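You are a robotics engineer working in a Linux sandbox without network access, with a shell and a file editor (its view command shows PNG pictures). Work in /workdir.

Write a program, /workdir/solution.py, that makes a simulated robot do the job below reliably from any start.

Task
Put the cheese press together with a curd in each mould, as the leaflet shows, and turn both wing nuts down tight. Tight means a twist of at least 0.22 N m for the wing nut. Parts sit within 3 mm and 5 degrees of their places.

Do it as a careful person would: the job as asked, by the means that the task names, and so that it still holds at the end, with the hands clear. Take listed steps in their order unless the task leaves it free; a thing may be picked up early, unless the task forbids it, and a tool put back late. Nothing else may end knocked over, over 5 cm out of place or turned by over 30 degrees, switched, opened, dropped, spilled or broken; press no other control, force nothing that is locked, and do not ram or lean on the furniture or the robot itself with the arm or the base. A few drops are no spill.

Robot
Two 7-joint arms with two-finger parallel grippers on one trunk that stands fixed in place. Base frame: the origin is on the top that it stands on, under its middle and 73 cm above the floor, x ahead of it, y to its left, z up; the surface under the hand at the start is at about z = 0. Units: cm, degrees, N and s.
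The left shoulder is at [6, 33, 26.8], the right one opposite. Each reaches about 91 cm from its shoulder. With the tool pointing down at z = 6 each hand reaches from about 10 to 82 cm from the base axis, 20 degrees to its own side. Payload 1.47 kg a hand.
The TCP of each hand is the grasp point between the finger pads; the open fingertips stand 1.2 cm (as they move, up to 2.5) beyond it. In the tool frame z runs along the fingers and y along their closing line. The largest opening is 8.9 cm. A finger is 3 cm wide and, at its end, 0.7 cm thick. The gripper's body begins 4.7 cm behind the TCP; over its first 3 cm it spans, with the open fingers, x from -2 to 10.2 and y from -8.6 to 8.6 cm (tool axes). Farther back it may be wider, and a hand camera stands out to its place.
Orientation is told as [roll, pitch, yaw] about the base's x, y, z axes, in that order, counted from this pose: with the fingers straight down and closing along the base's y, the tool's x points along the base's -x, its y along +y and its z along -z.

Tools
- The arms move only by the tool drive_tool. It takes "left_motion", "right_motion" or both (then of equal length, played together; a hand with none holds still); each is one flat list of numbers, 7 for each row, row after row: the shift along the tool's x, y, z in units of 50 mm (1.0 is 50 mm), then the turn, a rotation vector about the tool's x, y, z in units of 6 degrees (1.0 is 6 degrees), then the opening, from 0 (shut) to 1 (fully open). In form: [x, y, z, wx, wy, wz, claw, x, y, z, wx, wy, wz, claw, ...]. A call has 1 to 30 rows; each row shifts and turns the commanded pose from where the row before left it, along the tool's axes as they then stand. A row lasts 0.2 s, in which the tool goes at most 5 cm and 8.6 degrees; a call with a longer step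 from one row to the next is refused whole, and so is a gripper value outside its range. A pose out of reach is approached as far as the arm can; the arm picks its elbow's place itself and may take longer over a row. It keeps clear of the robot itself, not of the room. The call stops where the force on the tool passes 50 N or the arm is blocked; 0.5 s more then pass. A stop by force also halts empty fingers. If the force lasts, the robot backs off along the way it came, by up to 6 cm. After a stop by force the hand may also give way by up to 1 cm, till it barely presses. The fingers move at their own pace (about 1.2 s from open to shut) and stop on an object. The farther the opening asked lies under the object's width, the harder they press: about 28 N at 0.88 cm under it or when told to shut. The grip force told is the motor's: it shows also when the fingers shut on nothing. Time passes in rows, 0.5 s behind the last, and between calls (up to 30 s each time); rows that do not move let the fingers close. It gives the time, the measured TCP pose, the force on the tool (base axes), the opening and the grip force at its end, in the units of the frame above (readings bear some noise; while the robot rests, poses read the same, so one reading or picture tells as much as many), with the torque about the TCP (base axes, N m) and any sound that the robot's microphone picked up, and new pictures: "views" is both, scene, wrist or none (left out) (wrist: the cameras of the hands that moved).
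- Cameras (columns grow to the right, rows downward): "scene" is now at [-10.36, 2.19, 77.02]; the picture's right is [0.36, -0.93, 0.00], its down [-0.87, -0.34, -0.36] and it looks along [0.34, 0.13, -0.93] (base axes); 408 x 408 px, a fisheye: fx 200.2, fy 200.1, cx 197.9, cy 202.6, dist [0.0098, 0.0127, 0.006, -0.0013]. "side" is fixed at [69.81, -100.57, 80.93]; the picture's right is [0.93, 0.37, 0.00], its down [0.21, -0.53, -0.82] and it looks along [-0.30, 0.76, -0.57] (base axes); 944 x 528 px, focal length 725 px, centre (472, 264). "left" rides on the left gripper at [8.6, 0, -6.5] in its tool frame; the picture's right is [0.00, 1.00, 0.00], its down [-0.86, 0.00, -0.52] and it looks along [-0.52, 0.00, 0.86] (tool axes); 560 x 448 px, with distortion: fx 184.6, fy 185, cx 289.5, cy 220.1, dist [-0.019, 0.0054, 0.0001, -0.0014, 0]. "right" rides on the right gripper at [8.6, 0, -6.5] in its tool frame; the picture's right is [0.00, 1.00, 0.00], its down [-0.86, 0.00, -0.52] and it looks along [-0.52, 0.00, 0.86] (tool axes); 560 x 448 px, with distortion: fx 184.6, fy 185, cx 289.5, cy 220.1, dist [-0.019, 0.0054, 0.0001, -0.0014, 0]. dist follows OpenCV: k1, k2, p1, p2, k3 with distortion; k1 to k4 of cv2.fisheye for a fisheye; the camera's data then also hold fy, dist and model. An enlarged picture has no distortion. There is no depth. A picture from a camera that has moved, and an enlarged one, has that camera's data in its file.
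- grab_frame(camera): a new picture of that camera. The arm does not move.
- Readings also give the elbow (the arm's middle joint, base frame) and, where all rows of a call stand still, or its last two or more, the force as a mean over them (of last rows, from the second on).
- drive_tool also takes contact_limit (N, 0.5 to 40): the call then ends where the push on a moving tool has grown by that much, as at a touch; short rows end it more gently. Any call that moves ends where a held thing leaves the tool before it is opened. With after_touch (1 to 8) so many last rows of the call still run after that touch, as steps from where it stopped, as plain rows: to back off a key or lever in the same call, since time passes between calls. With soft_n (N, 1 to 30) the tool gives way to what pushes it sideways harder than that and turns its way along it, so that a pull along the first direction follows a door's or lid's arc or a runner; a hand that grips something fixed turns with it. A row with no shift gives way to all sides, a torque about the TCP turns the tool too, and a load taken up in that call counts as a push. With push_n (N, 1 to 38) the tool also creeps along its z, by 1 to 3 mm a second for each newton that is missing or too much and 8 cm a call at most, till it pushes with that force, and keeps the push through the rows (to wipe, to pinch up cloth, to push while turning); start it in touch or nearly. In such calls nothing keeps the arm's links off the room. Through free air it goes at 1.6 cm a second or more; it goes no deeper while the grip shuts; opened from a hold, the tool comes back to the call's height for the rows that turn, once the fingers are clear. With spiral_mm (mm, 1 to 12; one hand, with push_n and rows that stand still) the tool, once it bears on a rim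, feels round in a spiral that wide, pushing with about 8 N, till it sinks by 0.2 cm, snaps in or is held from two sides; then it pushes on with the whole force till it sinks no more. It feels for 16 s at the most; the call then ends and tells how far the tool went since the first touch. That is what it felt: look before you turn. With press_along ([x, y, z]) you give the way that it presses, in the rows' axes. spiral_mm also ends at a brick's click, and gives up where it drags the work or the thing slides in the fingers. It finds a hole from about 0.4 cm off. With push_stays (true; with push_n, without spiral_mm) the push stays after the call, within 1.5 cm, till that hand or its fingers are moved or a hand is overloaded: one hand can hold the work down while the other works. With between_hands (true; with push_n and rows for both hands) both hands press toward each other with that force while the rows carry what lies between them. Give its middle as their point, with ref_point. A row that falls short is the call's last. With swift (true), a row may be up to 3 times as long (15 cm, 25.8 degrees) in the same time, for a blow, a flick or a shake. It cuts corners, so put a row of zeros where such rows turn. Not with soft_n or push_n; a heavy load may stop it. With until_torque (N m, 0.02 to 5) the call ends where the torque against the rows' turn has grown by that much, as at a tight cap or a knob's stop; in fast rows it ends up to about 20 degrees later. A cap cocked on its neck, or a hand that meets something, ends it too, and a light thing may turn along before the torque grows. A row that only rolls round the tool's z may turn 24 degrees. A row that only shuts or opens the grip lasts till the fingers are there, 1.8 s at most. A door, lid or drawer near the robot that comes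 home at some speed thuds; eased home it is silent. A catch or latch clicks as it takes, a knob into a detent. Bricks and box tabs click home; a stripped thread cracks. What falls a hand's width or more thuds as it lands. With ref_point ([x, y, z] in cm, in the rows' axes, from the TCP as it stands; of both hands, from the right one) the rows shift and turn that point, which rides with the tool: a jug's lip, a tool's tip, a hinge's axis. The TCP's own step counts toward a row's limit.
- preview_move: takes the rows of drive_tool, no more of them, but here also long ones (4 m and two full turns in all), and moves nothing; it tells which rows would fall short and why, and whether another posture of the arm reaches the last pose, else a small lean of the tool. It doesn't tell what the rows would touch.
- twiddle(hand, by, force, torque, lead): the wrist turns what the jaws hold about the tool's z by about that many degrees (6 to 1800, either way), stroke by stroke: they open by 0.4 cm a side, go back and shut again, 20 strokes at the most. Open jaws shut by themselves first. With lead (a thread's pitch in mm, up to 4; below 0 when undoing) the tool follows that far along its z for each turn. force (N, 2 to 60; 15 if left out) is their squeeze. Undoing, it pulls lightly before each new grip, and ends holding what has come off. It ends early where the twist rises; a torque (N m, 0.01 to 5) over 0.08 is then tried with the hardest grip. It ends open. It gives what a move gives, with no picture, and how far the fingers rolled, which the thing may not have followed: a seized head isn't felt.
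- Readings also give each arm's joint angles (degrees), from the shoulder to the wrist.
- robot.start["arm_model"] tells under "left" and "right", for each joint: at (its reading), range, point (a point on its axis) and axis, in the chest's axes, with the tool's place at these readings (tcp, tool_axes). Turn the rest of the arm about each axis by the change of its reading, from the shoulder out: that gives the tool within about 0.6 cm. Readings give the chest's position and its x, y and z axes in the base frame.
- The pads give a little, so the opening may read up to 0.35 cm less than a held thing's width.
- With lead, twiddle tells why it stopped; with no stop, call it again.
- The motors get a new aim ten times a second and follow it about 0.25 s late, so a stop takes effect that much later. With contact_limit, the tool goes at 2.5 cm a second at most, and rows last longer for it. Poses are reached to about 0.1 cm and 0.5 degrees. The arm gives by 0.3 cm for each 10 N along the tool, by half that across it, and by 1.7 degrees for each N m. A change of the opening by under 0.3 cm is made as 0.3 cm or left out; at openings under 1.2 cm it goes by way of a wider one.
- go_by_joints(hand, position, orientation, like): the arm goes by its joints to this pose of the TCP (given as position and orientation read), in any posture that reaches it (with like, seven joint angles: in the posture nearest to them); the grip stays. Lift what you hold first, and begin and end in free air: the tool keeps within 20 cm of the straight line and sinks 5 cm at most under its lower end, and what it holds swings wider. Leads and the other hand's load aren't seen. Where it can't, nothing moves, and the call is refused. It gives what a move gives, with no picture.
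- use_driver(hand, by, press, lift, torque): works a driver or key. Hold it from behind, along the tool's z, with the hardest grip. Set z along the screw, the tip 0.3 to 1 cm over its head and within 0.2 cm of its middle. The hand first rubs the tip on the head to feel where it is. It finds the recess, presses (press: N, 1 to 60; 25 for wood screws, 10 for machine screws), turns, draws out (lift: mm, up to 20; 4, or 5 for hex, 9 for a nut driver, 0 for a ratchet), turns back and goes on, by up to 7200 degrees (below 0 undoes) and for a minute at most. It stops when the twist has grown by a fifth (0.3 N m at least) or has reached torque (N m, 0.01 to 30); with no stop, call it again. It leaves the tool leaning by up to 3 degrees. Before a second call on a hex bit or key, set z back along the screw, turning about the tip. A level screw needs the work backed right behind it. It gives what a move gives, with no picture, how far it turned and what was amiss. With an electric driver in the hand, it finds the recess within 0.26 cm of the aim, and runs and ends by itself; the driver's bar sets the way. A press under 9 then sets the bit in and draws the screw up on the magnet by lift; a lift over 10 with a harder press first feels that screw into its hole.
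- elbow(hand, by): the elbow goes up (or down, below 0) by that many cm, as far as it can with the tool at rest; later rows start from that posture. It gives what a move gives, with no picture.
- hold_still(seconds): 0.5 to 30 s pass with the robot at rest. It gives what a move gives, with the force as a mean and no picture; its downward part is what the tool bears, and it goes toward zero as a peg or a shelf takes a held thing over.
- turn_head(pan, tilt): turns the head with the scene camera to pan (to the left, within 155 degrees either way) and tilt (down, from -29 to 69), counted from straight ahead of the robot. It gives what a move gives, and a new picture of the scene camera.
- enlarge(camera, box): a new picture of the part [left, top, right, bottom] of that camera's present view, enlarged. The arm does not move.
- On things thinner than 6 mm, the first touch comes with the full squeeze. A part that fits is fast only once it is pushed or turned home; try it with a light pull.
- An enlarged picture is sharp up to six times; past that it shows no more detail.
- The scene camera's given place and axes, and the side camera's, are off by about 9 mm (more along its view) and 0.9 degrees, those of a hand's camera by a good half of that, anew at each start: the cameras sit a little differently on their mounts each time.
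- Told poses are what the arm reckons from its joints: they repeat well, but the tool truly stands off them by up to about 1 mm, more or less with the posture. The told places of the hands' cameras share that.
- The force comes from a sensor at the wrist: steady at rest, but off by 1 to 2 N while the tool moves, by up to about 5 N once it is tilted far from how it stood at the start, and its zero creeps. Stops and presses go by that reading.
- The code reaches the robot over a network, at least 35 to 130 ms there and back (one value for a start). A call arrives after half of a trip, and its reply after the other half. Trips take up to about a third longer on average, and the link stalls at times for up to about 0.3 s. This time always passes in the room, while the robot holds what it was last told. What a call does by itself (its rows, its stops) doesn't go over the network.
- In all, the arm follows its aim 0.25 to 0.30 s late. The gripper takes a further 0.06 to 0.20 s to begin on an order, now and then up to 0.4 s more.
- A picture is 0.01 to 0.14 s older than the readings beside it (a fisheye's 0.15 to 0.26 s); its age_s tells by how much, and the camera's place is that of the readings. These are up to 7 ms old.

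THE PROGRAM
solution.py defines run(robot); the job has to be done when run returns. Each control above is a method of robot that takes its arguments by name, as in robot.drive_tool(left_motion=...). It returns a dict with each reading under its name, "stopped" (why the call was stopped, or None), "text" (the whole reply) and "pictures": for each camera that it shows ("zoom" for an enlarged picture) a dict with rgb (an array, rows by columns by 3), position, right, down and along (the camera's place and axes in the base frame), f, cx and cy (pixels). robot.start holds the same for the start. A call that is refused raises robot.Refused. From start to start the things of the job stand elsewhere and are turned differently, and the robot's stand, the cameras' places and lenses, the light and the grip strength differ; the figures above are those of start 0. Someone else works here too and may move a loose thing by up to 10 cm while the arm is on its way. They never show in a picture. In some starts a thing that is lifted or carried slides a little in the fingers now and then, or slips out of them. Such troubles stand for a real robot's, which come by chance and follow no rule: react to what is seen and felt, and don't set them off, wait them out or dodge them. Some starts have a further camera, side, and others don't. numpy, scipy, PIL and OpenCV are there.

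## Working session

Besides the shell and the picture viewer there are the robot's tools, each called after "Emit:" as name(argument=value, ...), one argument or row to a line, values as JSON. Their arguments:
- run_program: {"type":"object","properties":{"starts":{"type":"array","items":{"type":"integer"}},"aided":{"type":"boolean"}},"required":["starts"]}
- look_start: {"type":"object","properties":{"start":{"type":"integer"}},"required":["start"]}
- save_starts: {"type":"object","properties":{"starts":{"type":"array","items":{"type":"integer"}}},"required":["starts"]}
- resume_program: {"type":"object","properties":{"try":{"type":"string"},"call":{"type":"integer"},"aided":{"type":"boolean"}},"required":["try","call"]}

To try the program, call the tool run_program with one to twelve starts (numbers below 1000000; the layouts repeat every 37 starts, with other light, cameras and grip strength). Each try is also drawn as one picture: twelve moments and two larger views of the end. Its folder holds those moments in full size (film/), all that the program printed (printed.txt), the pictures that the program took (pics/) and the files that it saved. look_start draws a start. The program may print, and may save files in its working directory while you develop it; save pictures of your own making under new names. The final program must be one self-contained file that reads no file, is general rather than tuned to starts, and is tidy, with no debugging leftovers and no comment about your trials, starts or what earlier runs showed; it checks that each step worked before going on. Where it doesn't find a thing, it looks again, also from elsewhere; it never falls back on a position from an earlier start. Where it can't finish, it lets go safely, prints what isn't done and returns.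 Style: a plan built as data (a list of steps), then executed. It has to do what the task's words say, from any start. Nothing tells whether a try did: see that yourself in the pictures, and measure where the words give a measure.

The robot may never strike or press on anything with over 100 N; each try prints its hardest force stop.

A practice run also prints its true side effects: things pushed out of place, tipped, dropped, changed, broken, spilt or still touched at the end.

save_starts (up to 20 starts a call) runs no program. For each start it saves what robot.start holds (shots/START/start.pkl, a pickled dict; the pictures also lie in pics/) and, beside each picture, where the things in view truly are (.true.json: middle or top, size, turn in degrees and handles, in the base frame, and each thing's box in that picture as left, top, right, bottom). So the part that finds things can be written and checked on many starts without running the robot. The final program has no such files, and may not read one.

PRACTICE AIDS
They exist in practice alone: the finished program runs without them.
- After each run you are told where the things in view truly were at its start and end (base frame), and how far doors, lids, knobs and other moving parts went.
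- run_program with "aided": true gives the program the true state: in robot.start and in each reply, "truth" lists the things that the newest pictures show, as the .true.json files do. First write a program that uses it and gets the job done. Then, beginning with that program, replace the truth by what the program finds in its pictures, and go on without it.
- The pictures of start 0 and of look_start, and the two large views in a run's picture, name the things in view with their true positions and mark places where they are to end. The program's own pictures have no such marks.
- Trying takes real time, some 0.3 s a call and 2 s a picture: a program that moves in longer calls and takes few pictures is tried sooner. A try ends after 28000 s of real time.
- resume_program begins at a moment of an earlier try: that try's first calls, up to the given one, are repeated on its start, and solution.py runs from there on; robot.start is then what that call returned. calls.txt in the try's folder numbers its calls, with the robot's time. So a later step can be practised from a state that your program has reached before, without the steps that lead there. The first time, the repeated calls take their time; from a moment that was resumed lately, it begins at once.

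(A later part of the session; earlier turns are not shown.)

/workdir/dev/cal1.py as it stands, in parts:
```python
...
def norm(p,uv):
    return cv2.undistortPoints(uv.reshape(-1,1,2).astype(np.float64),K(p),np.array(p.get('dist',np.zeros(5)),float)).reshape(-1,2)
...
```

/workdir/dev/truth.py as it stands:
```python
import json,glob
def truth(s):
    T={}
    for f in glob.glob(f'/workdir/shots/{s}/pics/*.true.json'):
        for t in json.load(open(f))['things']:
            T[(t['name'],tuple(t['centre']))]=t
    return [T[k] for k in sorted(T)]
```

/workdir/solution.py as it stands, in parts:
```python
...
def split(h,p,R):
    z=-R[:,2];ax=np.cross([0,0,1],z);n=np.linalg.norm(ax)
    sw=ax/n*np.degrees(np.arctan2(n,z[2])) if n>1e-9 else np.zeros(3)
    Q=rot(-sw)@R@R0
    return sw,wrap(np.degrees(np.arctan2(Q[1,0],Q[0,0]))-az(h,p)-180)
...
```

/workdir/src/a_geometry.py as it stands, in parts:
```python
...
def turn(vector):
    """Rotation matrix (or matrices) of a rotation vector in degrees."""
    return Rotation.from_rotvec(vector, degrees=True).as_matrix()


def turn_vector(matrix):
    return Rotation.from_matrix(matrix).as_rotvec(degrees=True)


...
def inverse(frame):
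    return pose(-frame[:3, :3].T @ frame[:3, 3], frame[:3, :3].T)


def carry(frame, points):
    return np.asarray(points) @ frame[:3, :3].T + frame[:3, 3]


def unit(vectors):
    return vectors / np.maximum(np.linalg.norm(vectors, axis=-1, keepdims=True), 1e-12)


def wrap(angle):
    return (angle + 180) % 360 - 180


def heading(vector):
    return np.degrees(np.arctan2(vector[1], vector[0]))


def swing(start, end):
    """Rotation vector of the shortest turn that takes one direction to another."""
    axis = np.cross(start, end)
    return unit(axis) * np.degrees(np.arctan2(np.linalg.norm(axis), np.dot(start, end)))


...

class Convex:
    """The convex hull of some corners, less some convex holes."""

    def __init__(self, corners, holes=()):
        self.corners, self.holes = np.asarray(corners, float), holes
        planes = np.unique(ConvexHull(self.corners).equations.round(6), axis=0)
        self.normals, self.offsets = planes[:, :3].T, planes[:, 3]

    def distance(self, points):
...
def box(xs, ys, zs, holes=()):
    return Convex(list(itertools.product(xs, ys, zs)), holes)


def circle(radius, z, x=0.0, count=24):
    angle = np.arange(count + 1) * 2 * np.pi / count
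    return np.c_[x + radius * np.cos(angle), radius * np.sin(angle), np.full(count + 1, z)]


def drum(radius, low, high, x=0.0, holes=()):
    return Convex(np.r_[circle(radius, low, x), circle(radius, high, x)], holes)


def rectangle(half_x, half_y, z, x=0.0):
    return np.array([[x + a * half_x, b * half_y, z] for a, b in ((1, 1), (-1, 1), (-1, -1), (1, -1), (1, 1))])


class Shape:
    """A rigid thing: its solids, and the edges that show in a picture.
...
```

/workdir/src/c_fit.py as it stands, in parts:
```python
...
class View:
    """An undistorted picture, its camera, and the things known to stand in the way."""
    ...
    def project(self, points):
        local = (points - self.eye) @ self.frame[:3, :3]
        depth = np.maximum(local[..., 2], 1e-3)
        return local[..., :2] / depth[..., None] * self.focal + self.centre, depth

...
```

```bash
cd /workdir; cat > src/b_kit.py <<'E'


# ---------------------------------------------------------------- the kit and the hand
# A part's origin is the middle of its underside; its x runs along its length.

RODS, MOULDS = (-14.2, 14.2), (0.0, -6.7, 6.7)
BASE_TOP, RECESS_FLOOR, ROD_TOP = 2.5, 2.0, 18.45
MAT_TOP = 1.0
DOWN = np.diag([-1.0, 1.0, -1.0])
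FULL_OPENING = 8.9


def slab(half_x, half_y, height, holes=()):
    return box((-half_x, half_x), (-half_y, half_y), (0, height), holes)


def base_shape():
    recess = box((-11.9, 11.9), (-5.17, 5.17), (RECESS_FLOOR, 4))
    return Shape([slab(16.5, 6.5, BASE_TOP, [recess]), *(drum(0.4, BASE_TOP, ROD_TOP - 0.1, x) for x in RODS)],
                 [rectangle(16.5, 6.5, BASE_TOP), rectangle(16.5, 6.5, 0), rectangle(11.9, 5.17, BASE_TOP)],
                 [(radius, z, x) for x in RODS for radius, z in ((0.3, ROD_TOP), (0.4, ROD_TOP - 0.15))],
                 [(0.4, 8, ROD_TOP - 0.15, x) for x in RODS])


def pan_shape():
    return Shape([slab(11.75, 5, 2, [box((-11.45, 11.45), (-4.7, 4.7), (0.3, 3))])],
                 [rectangle(11.75, 5, 2), rectangle(11.75, 5, 0), rectangle(11.45, 4.7, 2)])


def holder_shape():
    tabs = (-10.68, 10.68)
    return Shape([slab(11.25, 4.5, 1, [drum(3, -1, 2, x) for x in MOULDS]),
                  *(box((x - 0.45, x + 0.45), (-2.5, 2.5), (1, 3.4)) for x in tabs)],
                 [rectangle(11.25, 4.5, 1), rectangle(11.25, 4.5, 0), *(rectangle(0.45, 2.5, 3.4, x) for x in tabs)],
                 [(3, z, x) for x in MOULDS for z in (0, 1)])


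def bar_shape(half_width, height, holes):
    return Shape([slab(16, half_width, height, [drum(radius, -1, height + 1, x) for radius, x in holes])],
                 [rectangle(16, half_width, z) for z in (0, height)],
                 [(radius, z, x) for radius, x in holes for z in (0, height)])


def tube_shape(radius, bore, height, floor=-1.0, step=0.4):
    rings = [(radius, 0, 0), (radius, height, 0), (bore, height, 0), (bore, max(floor, 0), 0)]
    return Shape([drum(radius, 0, height, 0, [drum(bore, floor, height + 1)])], [], rings,
                 [(radius, 0, height, 0)], step)


def curd_shape():
    rings = [(2.0, 0.02, 0), (2.35, 0.4, 0), (2.35, 3.8, 0), (2.0, 4.18, 0)]
    return Shape([Convex(np.vstack([circle(*ring) for ring in rings]))], [], rings, [(2.35, 0.4, 3.8, 0)], 0.4)


def plunger_shape():
    return Shape([drum(2.45, 0, 1.4), Convex(np.r_[circle(0.8, 1.4), circle(0.8, 6.8), circle(0.5, 7.2)])], [],
                 [(2.45, 0.1, 0), (2.45, 1.4, 0), (0.8, 6.8, 0), (0.5, 7.2, 0)],
                 [(2.45, 0.1, 1.4, 0), (0.8, 2.2, 6.8, 0)], 0.4)


def nut_shape():
    wing = np.array([(0.75, 0.24), (1.81, 0.52), (2.3, 1.32), (2.2, 2.2), (1.51, 2.28), (0.75, 1.28)])
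    faces = [[np.c_[side * wing[:, 0], np.full(6, y), wing[:, 1]] for y in (-0.13, 0.13)] for side in (-1, 1)]
    return Shape([drum(0.86, 0, 1.23, 0, [drum(0.41, -1, 2)]), *(Convex(np.vstack(pair)) for pair in faces)],
                 faces[0] + faces[1], [(radius, z, 0) for radius in (0.86, 0.41) for z in (0, 1.23)],
                 [(0.86, 0, 1.23, 0)], 0.2)


@dataclass(frozen=True)
class Pinch:
    """A place to take a part by. The fingers close along the part's y, or its x if crosswise."""
    middle: tuple
    width: float
    depths: tuple                       # how far past the middle the fingertips may go, best first
    pitches: tuple = (0, 15, 30, 45, 60)
    crosswise: bool = False
    slack: float = 0.9                  # room between each open finger and the part


@dataclass(frozen=True, eq=False)
class Kind:
    name: str
    shape: Shape
    colour: str = ""
    count: int = 1
    pinches: tuple = ()
    round: bool = False                 # the same however it is turned about its z
    flips: bool = False                 # the same upside down
    drop: float = 0.0                   # how far above its seat it may be let go


MAT = Kind("mat", Shape([slab(43.5, 17, MAT_TOP)], [rectangle(43.5, 17, MAT_TOP)], step=1.0))
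BASE = Kind("base", base_shape(), "brown")
PAN = Kind("pan", pan_shape(), "blue", 1, (Pinch((0, 4.85, 1.4), 0.3, (0.6,), (0,)),), drop=0.2)
HOLDER = Kind("mould holder", holder_shape(), "pale", 1,
              (Pinch((0, 0, 0.6), 8.2, (0.35,), (0,), True), Pinch((3.35, 0, 0.6), 1.5, (0.35,), (0,), True, 0.5)))
MOULD = Kind("mould", tube_shape(2.9, 2.6, 6.5, 0.3), "grey", 3, (Pinch((0, 0, 4.8), 5.8, (1.2, 0.5)),), True)
CURD = Kind("curd", curd_shape(), "cream", 3, (Pinch((0, 0, 3.2), 4.7, (0.5,)),), True, True, 3.8)
PLUNGER = Kind("plunger", plunger_shape(), "pale", 3, (Pinch((0, 0, 5.5), 1.6, (1.0, 0.5)),), True)
SPACER = Kind("spacer", tube_shape(1.0, 0.45, 8), "red", 2, (Pinch((0, 0, 7), 2.0, (0.8, 0.4)),), True, True, 3.2)
GUIDE_BAR = Kind("guide bar", bar_shape(2.0, 1.4, [(0.47, x) for x in RODS] + [(0.95, x) for x in MOULDS]), "pale", 1,
                 (Pinch((0, 0, 0.7), 4.0, (0.45,), (0,)),), flips=True)
PRESS_BAR = Kind("press bar", bar_shape(1.6, 1.8, [(0.47, x) for x in RODS]), "dark", 1,
                 (Pinch((0, 0, 0.9), 3.2, (0.6,), (0,)),), flips=True)
WASHER = Kind("washer", tube_shape(1.4, 0.45, 0.5, step=0.25), "grey", 2,
              (Pinch((0, 0, 0.25), 2.8, (0.45, 0.12), (0,), slack=0.6),), True, True, 0.6)
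NUT = Kind("wing nut", nut_shape(), "brass", 2, (Pinch((0, 0, 1.5), 4.6, (0.8, 0.4), crosswise=True, slack=0.6),))
PARTS = (PAN, HOLDER, GUIDE_BAR, PRESS_BAR, MOULD, CURD, PLUNGER, SPACER, NUT, WASHER)

# What stands about besides the parts: the robot's columns, and the leaflet on its stand behind the mat.
COLUMN = Kind("column", Shape([drum(7, 0, 22)]))
LEAFLET = Kind("leaflet", Shape([Convex([(x, -y, z) for x in (-23, 23) for y, z in ((17, 0), (40, 0), (27, 30))])]))

CAMERA = pose((8.6, 0, -6.5), np.array([(0, 1, 0), (-0.856, 0, -0.517), (-0.517, 0, 0.856)]).T)


def fingertip(opening):
    """How far beyond the TCP the fingers end; they swing on links."""
    return np.sqrt(5.5 ** 2 - (opening / 2 - 0.9) ** 2) - 3.0


def block_surface(near, far, step):
    """Points all over the block between two rectangles (x from, x to, y from, y to, z)."""
    sizes = np.maximum(near[1] - near[0], far[1] - far[0]), max(near[3] - near[2], far[3] - far[2]), near[4] - far[4]
    grid = np.array(list(itertools.product(*(np.linspace(0, 1, 1 + int(np.ceil(size / step))) for size in sizes))))
    u, v, w = grid[((grid == 0) | (grid == 1)).any(1)].T
    x0, x1, y0, y1, z = (np.outer(1 - w, near) + np.outer(w, far)).T
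    return np.c_[x0 + u * (x1 - x0), y0 + v * (y1 - y0), z]


@functools.cache
def hand_model(opening):
    """The gripper in its tool frame: its shape, points on it, and the room that each point needs."""
    pad, tip = opening / 2, fingertip(opening)
    elbow = 4.8 + 0.85 * pad
    finger = [((-1.5, 1.5, pad, pad + 0.65, tip), (-1.5, 1.5, pad, pad + 0.65, tip - 3.8), 0.5, 0.0),
              ((-1, 1, pad, pad + 1.25, tip - 1.4), (-1.3, 1.3, pad, pad + 1.6, tip - 4.3), 0.7, 0.1),
              ((-0.8, 0.8, pad, pad + 2, tip - 4), (-0.8, 0.8, 2, elbow, -6), 0.7, 0.3),
              ((-0.8, 0.8, 4, elbow, -6), (-0.8, 0.8, 4, 5, -9), 0.7, 0.3)]
    blocks = [(block_surface(near, far, step) * [1, side, 1], room) for near, far, step, room in finger
              for side in (-1, 1)]
    blocks += [(block_surface(near, far, 0.9), 0.4) for near, far in (
        ((-2, 2.7, -5.1, 5.1, -4.7), (-3.75, 3.75, -5.1, 5.1, -15)),
        ((-5.5, -3, -1.6, 1.6, -7.5), (-5.5, -3, -1.6, 1.6, -11.5)))]
    shape = Shape([Convex(points) for points, _ in blocks])
    blocks += [(block_surface((7.2, 10.9, -1.5, 1.5, -5.4), (3, 10.9, -1.5, 1.5, -12), 0.9), 0.4),
               (np.outer(np.arange(-18, -29, -2), Z), 5.5)]
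    return shape, np.vstack([points for points, _ in blocks]), np.concatenate([[room] * len(p) for p, room in blocks])
E
cat > src/e_arm.py <<'E'


# ---------------------------------------------------------------- arms

class Trouble(Exception):
    """Something did not go as planned; the step may be tried again."""


class Link:
    """The robot, and its newest readings."""

    def __init__(self, robot):
        self.robot, self.reply = robot, robot.start

    def call(self, control, **arguments):
        self.reply = getattr(self.robot, control)(**arguments)
        return self.reply["stopped"]


class Arm:
    """One arm with its gripper and camera.

    Its moves are laid out in coordinates of its own: distance and bearing from the shoulder, height,
    the tool's swing from the vertical (two numbers) and the wrist's twist.
    """

    TWIST_LIMIT = 155

    def __init__(self, link, name):
        self.link, self.name = link, name
        self.side = 1 if name == "left" else -1
        self.shoulder = np.array([6, 33 * self.side, 26.8])
        self.correction = np.eye(4)
        self.lens = link.robot.start["pictures"][name]
        self.bias = (View(self.lens, self.correction).told @ inverse(CAMERA))[:3, 3] - self.read("position")
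        self.aim, self.claw = self.pose, FULL_OPENING
        self.rest = self.frame(np.array([32, 55 * self.side, 38, 0, 0, 35 * self.side]))

    def read(self, what):
        return np.array(self.link.reply[f"{self.name}_{what}"], float)

    @property
    def pose(self):
        axes = Rotation.from_euler("xyz", self.read("orientation"), degrees=True).as_matrix() @ DOWN
        return pose(self.read("position") + self.bias, axes)

    def coordinates(self, frame):
        away = frame[:2, 3] - self.shoulder[:2]
        tilt = swing(Z, -frame[:3, 2])
        twist = wrap(heading(turn(-tilt) @ frame[:3, 0]) - heading(away))
        return np.array([np.hypot(*away), heading(away), frame[2, 3], tilt[0], tilt[1], twist])

    def frame(self, coordinates):
        distance, bearing, height, *tilt, twist = coordinates
        place = self.shoulder * [1, 1, 0] + turn(Z * bearing) @ X * distance + Z * height
        return pose(place, turn([*tilt, 0]) @ turn(Z * (bearing + twist + 180)) @ DOWN)

    def between(self, start, end, step, turn_step=8.0):
        """The poses that lead from one pose to another; a long way bends round the shoulder."""
        first, last = self.coordinates(start), self.coordinates(end)
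        if abs(first[5]) > self.TWIST_LIMIT + 10:
            wrist = -self.read("joint angles")[6]
            first[5] = wrist + wrap(first[5] - wrist)
        straight = np.linalg.norm(end[:3, 3] - start[:3, 3]) < 12

        def sample(count):
            shares = np.arange(count + 1) / count
            frames = np.array([self.frame(first + share * (last - first)) for share in shares])
            if straight:
                frames[:, :3, 3] = start[:3, 3] + np.outer(shares, end[:3, 3] - start[:3, 3])
            return frames

        shifts, turns = np.linalg.norm(differences(sample(10)).reshape(-1, 2, 3), axis=2).max(0)
        return list(sample(int(np.ceil(10.3 * max(shifts / step, turns / turn_step, 0.01))))[1:])

    def path(self, way, step, turn_step=8.0, pause=1):
        frames = [self.aim]
        for target in way:
            if not np.allclose(target, frames[-1], atol=1e-4):
                frames += [frames[-1]] * pause * (len(frames) > 1) + self.between(frames[-1], target, step, turn_step)
        return frames

    def rows(self, frames, claw):
        steps = differences(np.array(frames)) / [5, 5, 5, 6, 6, 6]
        return {f"{self.name}_motion": np.c_[steps, np.full(len(steps), claw / FULL_OPENING)].ravel().tolist()}

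    def follow(self, frames, **options):
        """Drives along poses that begin with the present aim. Returns why it stopped early, if it did."""
        for first in range(0, len(frames) - 1, 30):
            piece = frames[first:first + 31]
            stopped = self.link.call("drive_tool", **self.rows(piece, self.claw), **options)
            self.aim = piece[-1]
            if stopped or "push_n" in options:
                self.aim = self.pose
                return stopped
        return None

    def move(self, *way, step=4.0, **options):
        return self.follow(self.path(way, step), **options)

    def grip(self, opening):
        self.claw = min(max(opening, 0), FULL_OPENING)
        self.follow([self.aim] * 2)

    def may_reach(self, frame):
        """A quick test that rules out the poses which are plainly beyond this arm."""
        wrist = frame[:3, 3] - 24.7 * frame[:3, 2] - self.shoulder
        distance, bearing, *_, twist = self.coordinates(frame)
        return (abs(twist) <= self.TWIST_LIMIT and np.hypot(*wrist[:2]) > 16 and np.linalg.norm(wrist) < 71
                and distance > 8 and abs(bearing) < 125)

    def reaches(self, *way):
        if not all(map(self.may_reach, way)):
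            return False
        for coarseness in (1, 2, 4, 8):
            frames = self.path(way, 8 * coarseness, 20 * coarseness, pause=0)
            if len(frames) <= 31:
                break
        try:
            return len(frames) < 2 or "fall short" not in self.link.robot.preview_move(**self.rows(frames, self.claw))["text"]
        except self.link.robot.Refused:
            return False

    def viewpoint(self, target, bearing, down, distance, above=15):
        """The tool pose that has the camera look at a target, which then shows above the picture's middle."""
        axes = turn(Z * bearing) @ turn(Y * (down - 58.9 - above)) @ DOWN
        eye = target - distance * turn(Z * bearing) @ turn(Y * down) @ X
        return pose(eye - axes @ CAMERA[:3, 3], axes)

    def picture(self, points):
        """An enlarged picture that takes in these points, as far as the camera does."""
        local = carry(inverse(self.pose @ CAMERA @ self.correction), points)
        pixels = local[:, :2] / np.maximum(local[:, 2:], 0.5) * self.lens["f"] + [self.lens["cx"], self.lens["cy"]]
        limit = np.array(self.lens["rgb"].shape[1::-1])
        low, high = np.clip(pixels.min(0), 0, limit), np.clip(pixels.max(0), 0, limit)
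        half = limit * np.clip(((high - low) / limit).max() / 2, 1 / 12, 0.49)
        middle = np.clip((low + high) / 2, half, limit - half)
        reply = self.link.robot.enlarge(camera=self.name, box=np.r_[middle - half, middle + half].tolist())
        view = View(reply["pictures"]["zoom"], self.correction)
        view.tool = view.told @ inverse(CAMERA)
        view.hand = [(hand_model(round(float(self.read("opening")), 1))[0], view.tool, 0.12)]
        return view
E
cat >> src/a_geometry.py <<'E'
E
python3 - <<'E'
import re
p='/workdir/src/a_geometry.py';s=open(p).read()
s=s.replace('''class Convex:''','''def differences(frames):
    """Shift and turn from each pose to the next, in the axes of the former."""
    steps = np.linalg.inv(frames[:-1]) @ frames[1:]
    return np.c_[steps[:, :3, 3], turn_vector(steps[:, :3, :3])]


class Convex:''',1)
open(p,'w').write(s)
p='/workdir/src/b_kit.py';s=open(p).read()
s=s.replace('''CAMERA = pose((8.6, 0, -6.5), np.array([(0, 1, 0), (-0.856, 0, -0.517), (-0.517, 0, 0.856)]).T)''','''CAMERA = pose((8.6, 0, -6.5), turn(Y * -31.13) @ turn(Z * 90))''')
open(p,'w').write(s)
E
cat > dev/e3.py <<'E'


def run(robot):
    import time, json
    t0=time.time()
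    link=Link(robot);arms=[Arm(link,n) for n in('left','right')]
    log=[]
    views=[]
    for a in arms:
        a.move(pose(Z*max(0,32-a.aim[2,3]))@a.aim,a.rest)
        v=a.picture(np.array([[x,y,0] for x in(10,60) for y in(a.side*60,-a.side*70)]));views.append(v);log.append((a.name,'wide'))
    g=np.stack(np.meshgrid(np.arange(0,80,.5),np.arange(-100,100,.5),[1.],indexing='ij'),-1)[:,:,0]
    m=np.zeros(g.shape[:2],bool)
    for v in views:
        px=v.project(g)[0].astype(np.float32);c=cv2.remap(cv2.GaussianBlur(v.rgb,(0,0),1),px,None,cv2.INTER_LINEAR).astype(float)
        m|=(c[...,1]>1.18*c[...,0]+2)&(c[...,1]>1.02*c[...,2])
    m=ndimage.binary_opening(m,iterations=1)
    lab,n=ndimage.label(ndimage.binary_dilation(m,iterations=6));m&=lab==1+np.argmax(ndimage.sum(m,lab,range(1,n+1)))
    r=cv2.minAreaRect(g[m][:,:2].astype(np.float32));print('mat',r)
    mid=np.array([*r[0],1])
    for a in arms:
        for sec,tw in ((a.side*29,(-140,-70,0,70,140)),(0,(140,50,-50,-140))):
            T=mid+[-2,sec,1]
            for k,t in enumerate(tw):
                b=heading(T-a.shoulder)+180+t*a.side
                for down in (55,65,75,85)[k%2:]:
                    P=a.viewpoint(T,b,down,42)
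                    if a.reaches(P): break
                else:
                    print('no view',a.name,sec,t);continue
                st=a.move(P)
                print(a.name,sec,t,down,P[:3,3].round(),st,np.abs(differences(np.array([a.pose,P]))).max().round(2),link.reply[a.name+'_joint angles'],link.reply['clock'])
                c=P@CAMERA
                a.picture(carry(c,[[-.76,-1.0,1],[.76,.18,1]]));log.append((a.name,'s'))
        a.move(a.rest)
    json.dump(log,open('log.json','w'))
    print(time.time()-t0,link.reply['clock'])
E
cat src/a_geometry.py src/b_kit.py src/c_fit.py src/e_arm.py dev/e3.py > solution.py; python3 - <<'E'
import time;t=time.time()
exec(open('/workdir/solution.py').read())
print(time.time()-t,CAMERA.round(3));s,p,r=hand_model(4.0);print(p.shape,time.time()-t)
E
```

```text
0.9234662055969238 [[ 0.    -0.856 -0.517  8.6  ]
 [ 1.     0.     0.     0.   ]
 [ 0.    -0.517  0.856 -6.5  ]
 [ 0.     0.     0.     1.   ]]
(2166, 3) 0.9288649559020996
```

Emit:
run_program(
  starts=[0,6,8,30],
  aided=true,
)

```text
start 0: the program ran to its end; ended at 62 s after 67 calls; force stops 0; side effects: none; picture: runs/008_start0/film.png
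truly, at the start (base frame, cm): blue whey pan middle [26.0, 34.5, 2.0], turned -90.0 degrees; mould holder middle [38.8, 34.5, 2.7], turned -90.0 degrees; cheese mould middle [15.6, -9.0, 3.3], turned 92.0 degrees; curd round middle [31.7, -17.9, 3.1], turned 167.0 degrees; wooden plunger middle [39.7, -20.2, 4.6], turned -93.0 degrees; cheese mould middle [24.3, -23.2, 4.3], turned -91.0 degrees; curd round middle [33.2, -26.5, 3.1], turned -90.0 degrees; wooden plunger middle [41.5, -26.5, 4.6], turned -90.0 degrees; cheese mould middle [20.6, -35.1, 4.3], turned -96.0 degrees; curd round middle [33.2, -35.0, 3.1], turned -90.0 degrees; wooden plunger middle [53.9, -33.9, 4.1], turned 77.0 degrees; pale guide bar middle [23.5, 4.0, 1.7], turned -90.0 degrees; dark press bar middle [48.6, -3.7, 1.9], turned 82.0 degrees; red spacer middle [50.4, 33.4, 5.0], turned -134.0 degrees; thick washer middle [48.0, 43.0, 2.1], turned -90.0 degrees; red spacer middle [48.0, 25.5, 5.0], turned -90.0 degrees
truly, at the end (base frame, cm): blue whey pan middle [26.0, 34.5, 2.0], turned -90.0 degrees; mould holder middle [38.8, 34.5, 2.7], turned -90.0 degrees; cheese mould middle [15.6, -9.0, 3.3], turned 92.0 degrees; curd round middle [31.7, -17.9, 3.1], turned 167.0 degrees; wooden plunger middle [39.7, -20.2, 4.6], turned -93.0 degrees; cheese mould middle [24.3, -23.2, 4.3], turned -91.0 degrees; curd round middle [33.2, -26.5, 3.1], turned -90.0 degrees; wooden plunger middle [41.5, -26.5, 4.6], turned -90.0 degrees; cheese mould middle [20.6, -35.1, 4.3], turned -96.0 degrees; curd round middle [33.2, -35.0, 3.1], turned -90.0 degrees; wooden plunger middle [53.9, -33.9, 4.1], turned 77.0 degrees; pale guide bar middle [23.5, 4.0, 1.7], turned -90.0 degrees; dark press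 bar middle [48.6, -3.7, 1.9], turned 82.0 degrees; red spacer middle [50.4, 33.4, 5.0], turned -134.0 degrees; thick washer middle [48.0, 43.0, 2.1], turned -90.0 degrees; red spacer middle [48.0, 25.5, 5.0], turned -90.0 degrees
mat ((35.75, 24.0), (47.0, 31.5), 90.0)
no view left 29 -140
no view left 29 -70
no view left 29 0
no view left 29 70
left 29 140 55 [20. 54. 33.] None 39.59 [127.8, -98.5, -53.5, 131.5, -93.3, 127.2, -82.3] 16.7
left 0 140 55 [26. 36. 33.] None 37.86 [146.9, -95.7, -59.6, 99.4, -103.6, 105.9, -145.8] 18.8
no view left 0 50
no view left 0 -50
no view left 0 -140
right -29 -140 55 [20. -6. 33.] None 0.32 [74.6, -42.7, 1.2, 139.1, -17.4, 77.5, -107.3] 29.9
right -29 -70 65 [30.  2. 35.] None 0.24 [58.1, -5.7, 1.7, 102.5, -6.9, 88.3, -55.1] 32.6
right -29 0 55 [43.  5. 33.] None 0.2 [51.1, 33.7, -10.6, 51.7, 5.0, 114.1, -2.8] 35.3
right -29 70 65 [41. -8. 35.] None 0.21 [50.4, -6.2, -18.3, 102.7, 5.5, 87.9, 56.5] 38.0
right -29 140 55 [ 33. -19.  33.] None 0.42 [34.1, -44.3, -13.4, 139.7, 7.8, 74.8, 116.6] 40.7
right 0 140 55 [37. 11. 33.] None 0.43 [47.3, 1.4, 1.5, 102.5, 17.1, 66.1, 118.6] 43.3
right 0 50 85 [30. 23. 36.] None 0.37 [64.0, 23.7, 9.5, 66.3, -13.2, 84.6, 58.6] 46.6
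right 0 -50 85 [35. 21. 36.] None 0.65 [41.2, 24.9, 25.0, 66.8, -1.7, 83.6, -51.2] 49.8
right 0 -140 65 [26. 21. 35.] None 0.65 [41.9, 17.0, 38.0, 80.4, -17.9, 81.1, -124.5] 53.1
61.47357749938965 61.9

start 6: the program ran to its end; ended at 94 s after 65 calls; force stops 0; side effects: none; picture: runs/008_start6/film.png
truly, at the start (base frame, cm): blue whey pan middle [26.0, 34.5, 2.0], turned -90.0 degrees; mould holder middle [38.8, 34.5, 2.7], turned -90.0 degrees; cheese mould middle [15.7, -19.3, 3.3], turned 53.0 degrees; curd round middle [33.2, -18.0, 3.1], turned -90.0 degrees; wooden plunger middle [41.5, -18.0, 4.6], turned -90.0 degrees; cheese mould middle [26.1, -23.5, 4.3], turned 97.0 degrees; curd round middle [33.2, -26.5, 3.1], turned -90.0 degrees; wooden plunger middle [41.5, -26.5, 4.6], turned -90.0 degrees; cheese mould middle [22.1, -35.1, 4.3], turned 103.0 degrees; curd round middle [31.7, -33.2, 3.1], turned 80.0 degrees; wooden plunger middle [39.9, -33.2, 4.6], turned -1.0 degrees; pale guide bar middle [19.5, 2.8, 1.5], turned -90.0 degrees; dark press bar middle [47.4, 6.7, 1.9], turned -88.0 degrees; red spacer middle [50.4, 30.2, 5.0], turned 139.0 degrees; thick washer middle [48.0, 43.0, 2.1], turned -90.0 degrees; red spacer middle [48.0, 25.5, 5.0], turned -90.0 degrees
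truly, at the end (base frame, cm): blue whey pan middle [26.0, 34.5, 2.0], turned -90.0 degrees; mould holder middle [38.8, 34.5, 2.7], turned -90.0 degrees; cheese mould middle [15.7, -19.3, 3.3], turned 53.0 degrees; curd round middle [33.2, -18.0, 3.1], turned -90.0 degrees; wooden plunger middle [41.5, -18.0, 4.6], turned -90.0 degrees; cheese mould middle [26.1, -23.5, 4.3], turned 97.0 degrees; curd round middle [33.2, -26.5, 3.1], turned -90.0 degrees; wooden plunger middle [41.5, -26.5, 4.6], turned -90.0 degrees; cheese mould middle [22.1, -35.1, 4.3], turned 103.0 degrees; curd round middle [31.7, -33.2, 3.1], turned 80.0 degrees; wooden plunger middle [39.9, -33.2, 4.6], turned -1.0 degrees; pale guide bar middle [19.5, 2.8, 1.5], turned -90.0 degrees; dark press bar middle [47.4, 6.7, 1.9], turned -88.0 degrees; red spacer middle [50.4, 30.2, 5.0], turned 139.0 degrees; thick washer middle [48.0, 43.0, 2.1], turned -90.0 degrees; red spacer middle [48.0, 25.5, 5.0], turned -90.0 degrees
mat ((36.5, 4.0), (87.0, 32.0), 90.0)
left 29 -140 55 [24. 24. 33.] None 0.3 [68.6, -61.1, -8.4, 144.8, -26.3, 100.1, -79.2] 23.5
left 29 -70 65 [37. 25. 35.] None 0.1 [49.3, -28.1, -22.3, 120.4, -16.1, 92.8, -39.8] 26.2
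left 29 0 55 [48. 33. 33.] None 0.2 [33.0, 7.1, -35.4, 91.3, 3.0, 102.0, -2.8] 28.9
left 29 70 65 [37. 41. 35.] None 0.4 [21.8, -31.3, -29.9, 121.2, -6.7, 90.0, 65.9] 31.6
left 29 140 55 [24. 42. 33.] None 0.23 [-11.5, -67.1, -19.2, 147.3, -1.2, 88.8, 119.1] 34.2
left 0 140 55 [33. 18. 33.] None 0.38 [19.2, -39.9, -1.7, 137.8, 16.7, 75.5, 108.6] 36.7
left 0 50 65 [43.  5. 35.] None 0.5 [35.6, 3.3, -0.5, 92.3, 5.4, 91.4, 38.9] 39.8
left 0 -50 55 [ 33. -10.  33.] None 0.37 [50.1, 21.4, 17.8, 72.2, -15.8, 103.8, -29.7] 43.3
left 0 -140 65 [26.  5. 35.] None 0.59 [51.0, -30.6, 6.3, 127.1, -3.9, 77.4, -128.9] 46.4
right -29 -140 55 [ 22. -19.  33.] None 0.3 [60.1, -58.9, 2.1, 145.5, -17.3, 91.5, -95.4] 62.4
right -29 -70 65 [ 35. -17.  35.] None 0.1 [37.2, -23.3, -2.2, 119.0, -7.6, 90.0, -50.0] 65.1
right -29 0 55 [ 48. -21.  33.] None 0.3 [24.2, 8.5, -9.1, 88.1, 0.9, 102.7, -0.8] 67.8
right -29 70 65 [ 39. -32.  35.] None 0.1 [14.9, -24.5, -13.6, 119.3, 1.8, 89.3, 56.9] 70.5
right -29 140 55 [ 27. -36.  33.] None 0.05 [-11.8, -60.6, -10.5, 146.2, 8.9, 88.4, 107.0] 73.2
right 0 140 55 [ 35. -10.  33.] None 0.13 [12.5, -29.5, 12.7, 130.0, 25.0, 73.3, 105.4] 75.9
right 0 50 65 [43.  4. 35.] None 0.4 [25.2, 17.2, 22.6, 75.4, -0.3, 95.0, 44.4] 79.0
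right 0 -50 55 [32. 18. 33.] None 0.3 [54.9, 42.7, 33.5, 41.3, -31.8, 116.9, -29.1] 82.6
right 0 -140 65 [26.  2. 35.] None 0.3 [24.2, -22.8, 32.2, 117.3, 6.0, 75.6, -138.7] 85.7
86.42601728439331 94.3

start 8: the program ran to its end; ended at 74 s after 68 calls; force stops 0; side effects: none; picture: runs/008_start8/film.png
truly, at the start (base frame, cm): blue whey pan middle [26.0, 34.5, 2.0], turned -90.0 degrees; mould holder middle [38.8, 34.5, 2.7], turned -90.0 degrees; cheese mould middle [15.7, -6.6, 3.3], turned 76.0 degrees; curd round middle [33.2, -18.0, 3.1], turned -90.0 degrees; wooden plunger middle [41.5, -18.0, 4.6], turned -90.0 degrees; cheese mould middle [20.8, -27.1, 4.3], turned -98.0 degrees; curd round middle [32.7, -25.1, 3.1], turned -135.0 degrees; wooden plunger middle [41.5, -26.5, 4.6], turned -90.0 degrees; cheese mould middle [18.1, -35.0, 3.9], turned -88.0 degrees; curd round middle [27.9, -36.5, 3.1], turned 113.0 degrees; wooden plunger middle [44.6, -40.6, 4.2], turned -10.0 degrees; pale guide bar middle [23.5, 4.0, 1.7], turned -90.0 degrees; dark press bar middle [47.5, 4.0, 1.9], turned -90.0 degrees; red spacer middle [47.7, 51.8, 0.9], turned 14.0 degrees; thick washer middle [48.0, 43.0, 2.1], turned -90.0 degrees; red spacer middle [48.0, 25.5, 5.0], turned -90.0 degrees
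truly, at the end (base frame, cm): blue whey pan middle [26.0, 34.5, 2.0], turned -90.0 degrees; mould holder middle [38.8, 34.5, 2.7], turned -90.0 degrees; cheese mould middle [15.7, -6.6, 3.3], turned 76.0 degrees; curd round middle [33.2, -18.0, 3.1], turned -90.0 degrees; wooden plunger middle [41.5, -18.0, 4.6], turned -90.0 degrees; cheese mould middle [20.8, -27.1, 4.3], turned -98.0 degrees; curd round middle [32.7, -25.1, 3.1], turned -135.0 degrees; wooden plunger middle [41.5, -26.5, 4.6], turned -90.0 degrees; cheese mould middle [18.1, -35.0, 3.9], turned -88.0 degrees; curd round middle [27.9, -36.5, 3.1], turned 113.0 degrees; wooden plunger middle [44.6, -40.6, 4.2], turned -10.0 degrees; pale guide bar middle [23.5, 4.0, 1.7], turned -90.0 degrees; dark press bar middle [47.5, 4.0, 1.9], turned -90.0 degrees; red spacer middle [47.7, 51.8, 0.9], turned 14.0 degrees; thick washer middle [48.0, 43.0, 2.1], turned -90.0 degrees; red spacer middle [48.0, 25.5, 5.0], turned -90.0 degrees
mat ((35.75, 4.0), (86.0, 31.5), 90.0)
left 29 -140 55 [23. 24. 33.] None 0.2 [49.2, -61.5, 1.7, 146.2, -17.7, 94.8, -91.8] 30.9
left 29 -70 65 [37. 25. 35.] None 0.12 [25.8, -26.8, -4.7, 121.7, -8.9, 91.0, -48.1] 33.8
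left 29 0 55 [48. 33. 33.] None 0.38 [11.8, 4.6, -12.4, 93.1, 0.7, 101.3, -1.1] 36.7
left 29 70 65 [37. 41. 35.] None 0.3 [0.7, -28.0, -15.0, 122.0, 0.3, 89.9, 57.5] 39.6
left 29 140 55 [23. 42. 33.] None 0.28 [-27.9, -63.6, -12.2, 147.0, 7.4, 90.7, 106.2] 42.5
left 0 140 55 [33. 18. 33.] None 0.41 [-0.3, -41.7, 11.6, 137.6, 26.3, 80.6, 98.3] 45.3
left 0 50 65 [42.  5. 35.] None 0.24 [15.0, 2.5, 21.1, 93.3, 4.7, 91.4, 39.5] 48.6
left 0 -50 55 [ 32. -10.  33.] None 0.41 [35.8, 22.6, 38.2, 74.1, -21.9, 104.9, -25.4] 52.3
left 0 -140 65 [26.  5. 35.] None 0.53 [32.9, -33.9, 19.6, 127.6, 4.8, 78.1, -137.5] 55.6
no view right -29 -140
no view right -29 -70
no view right -29 0
no view right -29 70
right -29 140 55 [ 26. -36.  33.] None 37.99 [-36.1, 95.8, 134.4, 98.7, -104.9, 120.0, -145.0] 69.2
no view right 0 140
no view right 0 50
no view right 0 -50
no view right 0 -140
70.43050193786621 74.0

start 30: the program ran to its end; ended at 81 s after 69 calls; force stops 4, the hardest at 76 N; side effects: none; picture: runs/008_start30/film.png
truly, at the start (base frame, cm): blue whey pan middle [26.0, 24.5, 2.0], turned -90.0 degrees; mould holder middle [38.8, 24.5, 2.7], turned -90.0 degrees; cheese mould middle [21.9, -24.3, 4.3], turned 23.0 degrees; curd round middle [33.2, -28.0, 3.1], turned -90.0 degrees; wooden plunger middle [41.5, -28.0, 4.6], turned -90.0 degrees; cheese mould middle [21.6, -36.8, 4.3], turned -18.0 degrees; curd round middle [33.2, -36.5, 3.1], turned -90.0 degrees; wooden plunger middle [42.4, -38.9, 4.6], turned -178.0 degrees; cheese mould middle [24.5, -45.0, 4.3], turned -90.0 degrees; curd round middle [37.3, -46.8, 3.1], turned 152.0 degrees; wooden plunger middle [54.0, -47.8, 4.1], turned 114.0 degrees; pale guide bar middle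 [15.6, 3.2, 0.7], turned 95.0 degrees; dark press bar middle [47.5, -6.0, 1.9], turned -90.0 degrees; red spacer middle [47.9, 42.1, 1.1], turned -171.0 degrees; thick washer middle [48.0, 33.0, 2.1], turned -90.0 degrees; red spacer middle [49.4, 15.5, 5.0], turned -126.0 degrees
truly, at the end (base frame, cm): blue whey pan middle [26.0, 24.5, 2.0], turned -90.0 degrees; mould holder middle [38.8, 24.5, 2.7], turned -90.0 degrees; cheese mould middle [21.9, -24.3, 4.3], turned 23.0 degrees; curd round middle [33.2, -28.0, 3.1], turned -90.0 degrees; wooden plunger middle [41.5, -28.0, 4.6], turned -90.0 degrees; cheese mould middle [21.6, -36.8, 4.3], turned -18.0 degrees; curd round middle [33.2, -36.5, 3.1], turned -90.0 degrees; wooden plunger middle [42.4, -38.9, 4.6], turned -178.0 degrees; cheese mould middle [24.5, -45.0, 4.3], turned -90.0 degrees; curd round middle [37.3, -46.8, 3.1], turned 152.0 degrees; wooden plunger middle [54.0, -47.8, 4.1], turned 114.0 degrees; pale guide bar middle [15.6, 3.2, 0.7], turned 95.0 degrees; dark press bar middle [47.5, -6.0, 1.9], turned -90.0 degrees; red spacer middle [47.9, 42.1, 1.1], turned -171.0 degrees; thick washer middle [48.0, 33.0, 2.1], turned -90.0 degrees; red spacer middle [49.4, 15.5, 5.0], turned -126.0 degrees
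mat ((36.25, -6.000007629394531), (86.99998474121094, 31.499996185302734), 90.0)
left 29 -140 55 [21. 18. 33.] None 0.13 [61.7, -58.5, 2.5, 145.8, -16.5, 90.3, -97.0] 26.0
left 29 -70 65 [34. 15. 35.] None 0.3 [38.8, -22.8, -0.8, 118.8, -7.1, 89.6, -51.2] 28.9
left 29 0 55 [47. 18. 33.] None 0.29 [26.2, 8.9, -7.2, 87.8, 0.8, 102.3, -0.8] 31.9
left 29 70 65 [39. 29. 35.] None 0.2 [17.4, -23.8, -12.6, 119.1, 2.4, 88.9, 56.4] 34.8
left 29 140 55 [27. 35. 33.] None 0.2 [-8.6, -59.9, -9.8, 146.3, 9.5, 87.8, 106.6] 37.8
left 0 140 55 [35.  8. 33.] None 0.49 [13.7, -26.9, 14.3, 128.3, 25.2, 72.2, 105.7] 40.7
left 0 50 65 [42. -7. 35.] None 0.31 [26.6, 20.6, 24.6, 71.5, -2.1, 95.6, 45.7] 44.1
left 0 -50 55 [ 31. -19.  33.] None 0.45 [64.5, 51.2, 24.7, 23.9, -30.9, 122.5, -34.4] 48.1
left 0 -140 75 [32. -5. 36.] None 76.89 [71.0, 63.3, 27.7, -3.4, -41.1, 132.6, -55.0] 49.6
right -29 -140 75 [ 33. -33.  36.] None 0.15 [61.7, -55.6, -33.5, 127.6, -26.6, 101.8, -100.7] 59.1
right -29 -70 75 [ 35. -33.  36.] stopped in row 10 (right hand): the force on the tool passed its limit at 58 N (the readings are from after the stop) (hand on the other arm); the commanded pose is now the measured one 13.5 [43.3, -52.4, -24.6, 134.2, -20.7, 87.9, -53.6] 62.3
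right -29 0 55 [ 48. -36.  33.] stopped in row 4 (right hand): the force on the tool passed its limit at 76 N (the readings are from after the stop) (hand on the other arm); the commanded pose is now the measured one 77.02 [42.5, -46.5, -22.4, 133.2, -20.9, 87.1, -48.1] 63.9
right -29 70 65 [ 37. -43.  35.] None 2.4 [1.5, -27.7, -19.4, 121.4, -0.3, 90.9, 61.0] 68.9
right -29 140 55 [ 23. -43.  33.] None 2.52 [-28.5, -64.3, -12.9, 146.7, 6.0, 91.7, 112.2] 71.9
right 0 140 55 [ 33. -20.  33.] stopped in row 8 (left hand): the force on the tool passed its limit at 60 N (the readings are from after the stop) (hand on the other arm); the commanded pose is now the measured one 9.44 [-2.5, -43.5, 4.2, 139.8, 27.3, 80.4, 102.7] 74.7
no view right 0 50
no view right 0 -50
right 0 -140 65 [26. -7. 35.] stopped in row 5 (left hand): the force on the tool passed its limit at 55 N (the readings are from after the stop) (hand on the other arm); the commanded pose is now the measured one 82.58 [1.1, -43.4, -1.1, 140.3, 26.9, 78.7, 85.9] 77.3
80.99770426750183 81.1
```

```bash
cd /workdir; python3 - <<'E'
p='/workdir/src/e_arm.py';s=open(p).read()
old=s[s.index("        if abs(first[5]) > self.TWIST_LIMIT + 10:"):s.index("        straight = ")]
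s=s.replace(old,'''        if abs(first[5]) > self.TWIST_LIMIT + 10:
            wrist = -self.read("joint angles")[6]
            first[5] = wrist + wrap(first[5] - wrist)
        if abs(last[5]) > self.TWIST_LIMIT + 10:
            last[5] = first[5] + wrap(last[5] - first[5])
''')
old=s[s.index("    def follow("):s.index("    def reaches(")]
s=s.replace(old,'''    def follow(self, frames, **options):
        """Drives along poses that begin with the present aim. Returns whether a touch asked for ended it."""
        for first in range(0, len(frames) - 1, 30):
            piece = frames[first:first + 31]
            stopped = self.link.call("drive_tool", **self.rows(piece, self.claw), **options)
            miss = differences(np.array([piece[-1], self.pose]))[0]
            short = np.linalg.norm(miss[:3]) > 1.5 or np.linalg.norm(miss[3:]) > 6
            self.aim = self.pose if stopped or short or "push_n" in options else piece[-1]
            if stopped and options:
                return True
            if stopped or short and "push_n" not in options:
                raise Trouble(f"the {self.name} hand did not get there: {stopped or 'it fell short'}")
        return False

    def move(self, *way, step=4.5, **options):
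        return self.follow(self.path(way, step), **options)

    def grip(self, opening):
        self.claw = min(max(opening, 0), FULL_OPENING)
        self.follow([self.aim] * 2)

    def untangle(self):
        """Goes to rest by the joints, in the arm's natural posture."""
        angles = Rotation.from_matrix(self.rest[:3, :3] @ DOWN).as_euler("xyz", degrees=True)
        self.link.call("go_by_joints", hand=self.name, position=self.rest[:3, 3].tolist(), orientation=angles.tolist(),
                       like=[55 * self.side, -35, 0, 125, 0, 90, -35 * self.side])
        self.aim = self.pose

    def may_reach(self, frame):
        """A quick test that rules out poses beyond this arm, and those that would stretch it straight."""
        along = frame[:3, 2]
        flange = frame[:3, 3] - 24.7 * along - self.shoulder
        outward = unit(flange * [1, 1, 0])
        wrist = flange - 7.6 * unit(outward - along * (outward @ along))
        distance, bearing, *_, twist = self.coordinates(frame)
        return (abs(twist) <= self.TWIST_LIMIT and np.hypot(*flange[:2]) > 17 and np.linalg.norm(wrist) < 62.5
                and distance > 8 and abs(bearing) < 125)

''')
open(p,'w').write(s)
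p='/workdir/dev/e3.py';s=open(p).read()
s=s.replace("print(","out(").replace("    log=[]\n","    log=[]\n    F=open('out.txt','w')\n    def out(*a): print(*a,file=F,flush=True)\n")
open(p,'w').write(s)
import sys;sys.path.insert(0,'dev')
from truth import truth
import numpy as np
for k in range(37):
    T=truth(k);w=[t['centre'] for t in T if 'washer' in t['name']]
    print(k,w[:1],[(t['name'].split()[-1],t['tilt']) for t in T if t['tilt']>3],end=' | ')
E
cat src/a_geometry.py src/b_kit.py src/c_fit.py src/e_arm.py dev/e3.py > solution.py
```

```text
0 [[48.0, 43.0, 2.1]] [('plunger', 20)] | 1 [[48.0, 43.0, 2.1]] [('mould', 19), ('plunger', 19)] | 2 [[48.0, 43.0, 2.1]] [] | 3 [[48.0, 43.0, 2.1]] [('mould', 11)] | 4 [[48.0, 48.0, 2.1]] [('mould', 16), ('plunger', 20)] | 5 [[48.0, 43.0, 2.1]] [('mould', 22)] | 6 [[48.0, 43.0, 2.1]] [('bar', 28)] | 7 [[48.0, 23.0, 2.1]] [] | 8 [[48.0, 43.0, 2.1]] [('mould', 15), ('spacer', 90), ('plunger', 26)] | 9 [[48.0, 43.0, 2.1]] [('mould', 11), ('mould', 16), ('plunger', 19)] | 10 [[48.0, 38.0, 2.1]] [] | 11 [[43.0, 48.0, 2.1]] [('plunger', 20)] | 12 [[48.0, 43.0, 2.1]] [('mould', 16)] | 13 [[43.0, 38.0, 2.1]] [] | 14 [[48.0, 43.0, 2.1]] [('mould', 17)] | 15 [[43.0, 48.0, 2.1]] [('bar', 7)] | 16 [[43.0, 43.0, 2.1]] [('mould', 11), ('mould', 18), ('plunger', 24)] | 17 [[48.0, 43.0, 2.1]] [('mould', 14)] | 18 [[43.0, 38.0, 2.1]] [('plunger', 19)] | 19 [[48.0, 43.0, 2.1]] [] | 20 [[43.0, 48.0, 2.1]] [('mould', 19)] | 21 [[48.0, 48.0, 2.1]] [('mould', 16)] | 22 [[48.0, 38.0, 2.1]] [] | 23 [[48.0, 43.0, 2.1]] [] | 24 [[48.0, 48.0, 2.1]] [('mould', 20)] | 25 [[48.0, 48.0, 2.1]] [('round', 22)] | 26 [[48.0, 43.0, 2.1]] [('mould', 15)] | 27 [[48.0, 13.0, 2.1]] [('plunger', 26)] | 28 [[48.0, 43.0, 2.1]] [('plunger', 22)] | 29 [[48.0, 43.0, 2.1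]] [('round', 24), ('bar', 4)] | 30 [[48.0, 33.0, 2.1]] [('spacer', 88), ('plunger', 19)] | 31 [[48.0, 23.0, 2.1]] [('plunger', 26)] | 32 [[48.0, 43.0, 2.1]] [] | 33 [[48.0, 43.0, 2.1]] [('mould', 16)] | 34 [[48.0, 43.0, 2.1]] [] | 35 [[48.0, 33.0, 2.1]] [] | 36 [[48.0, 48.0, 2.1]] [] | 
```

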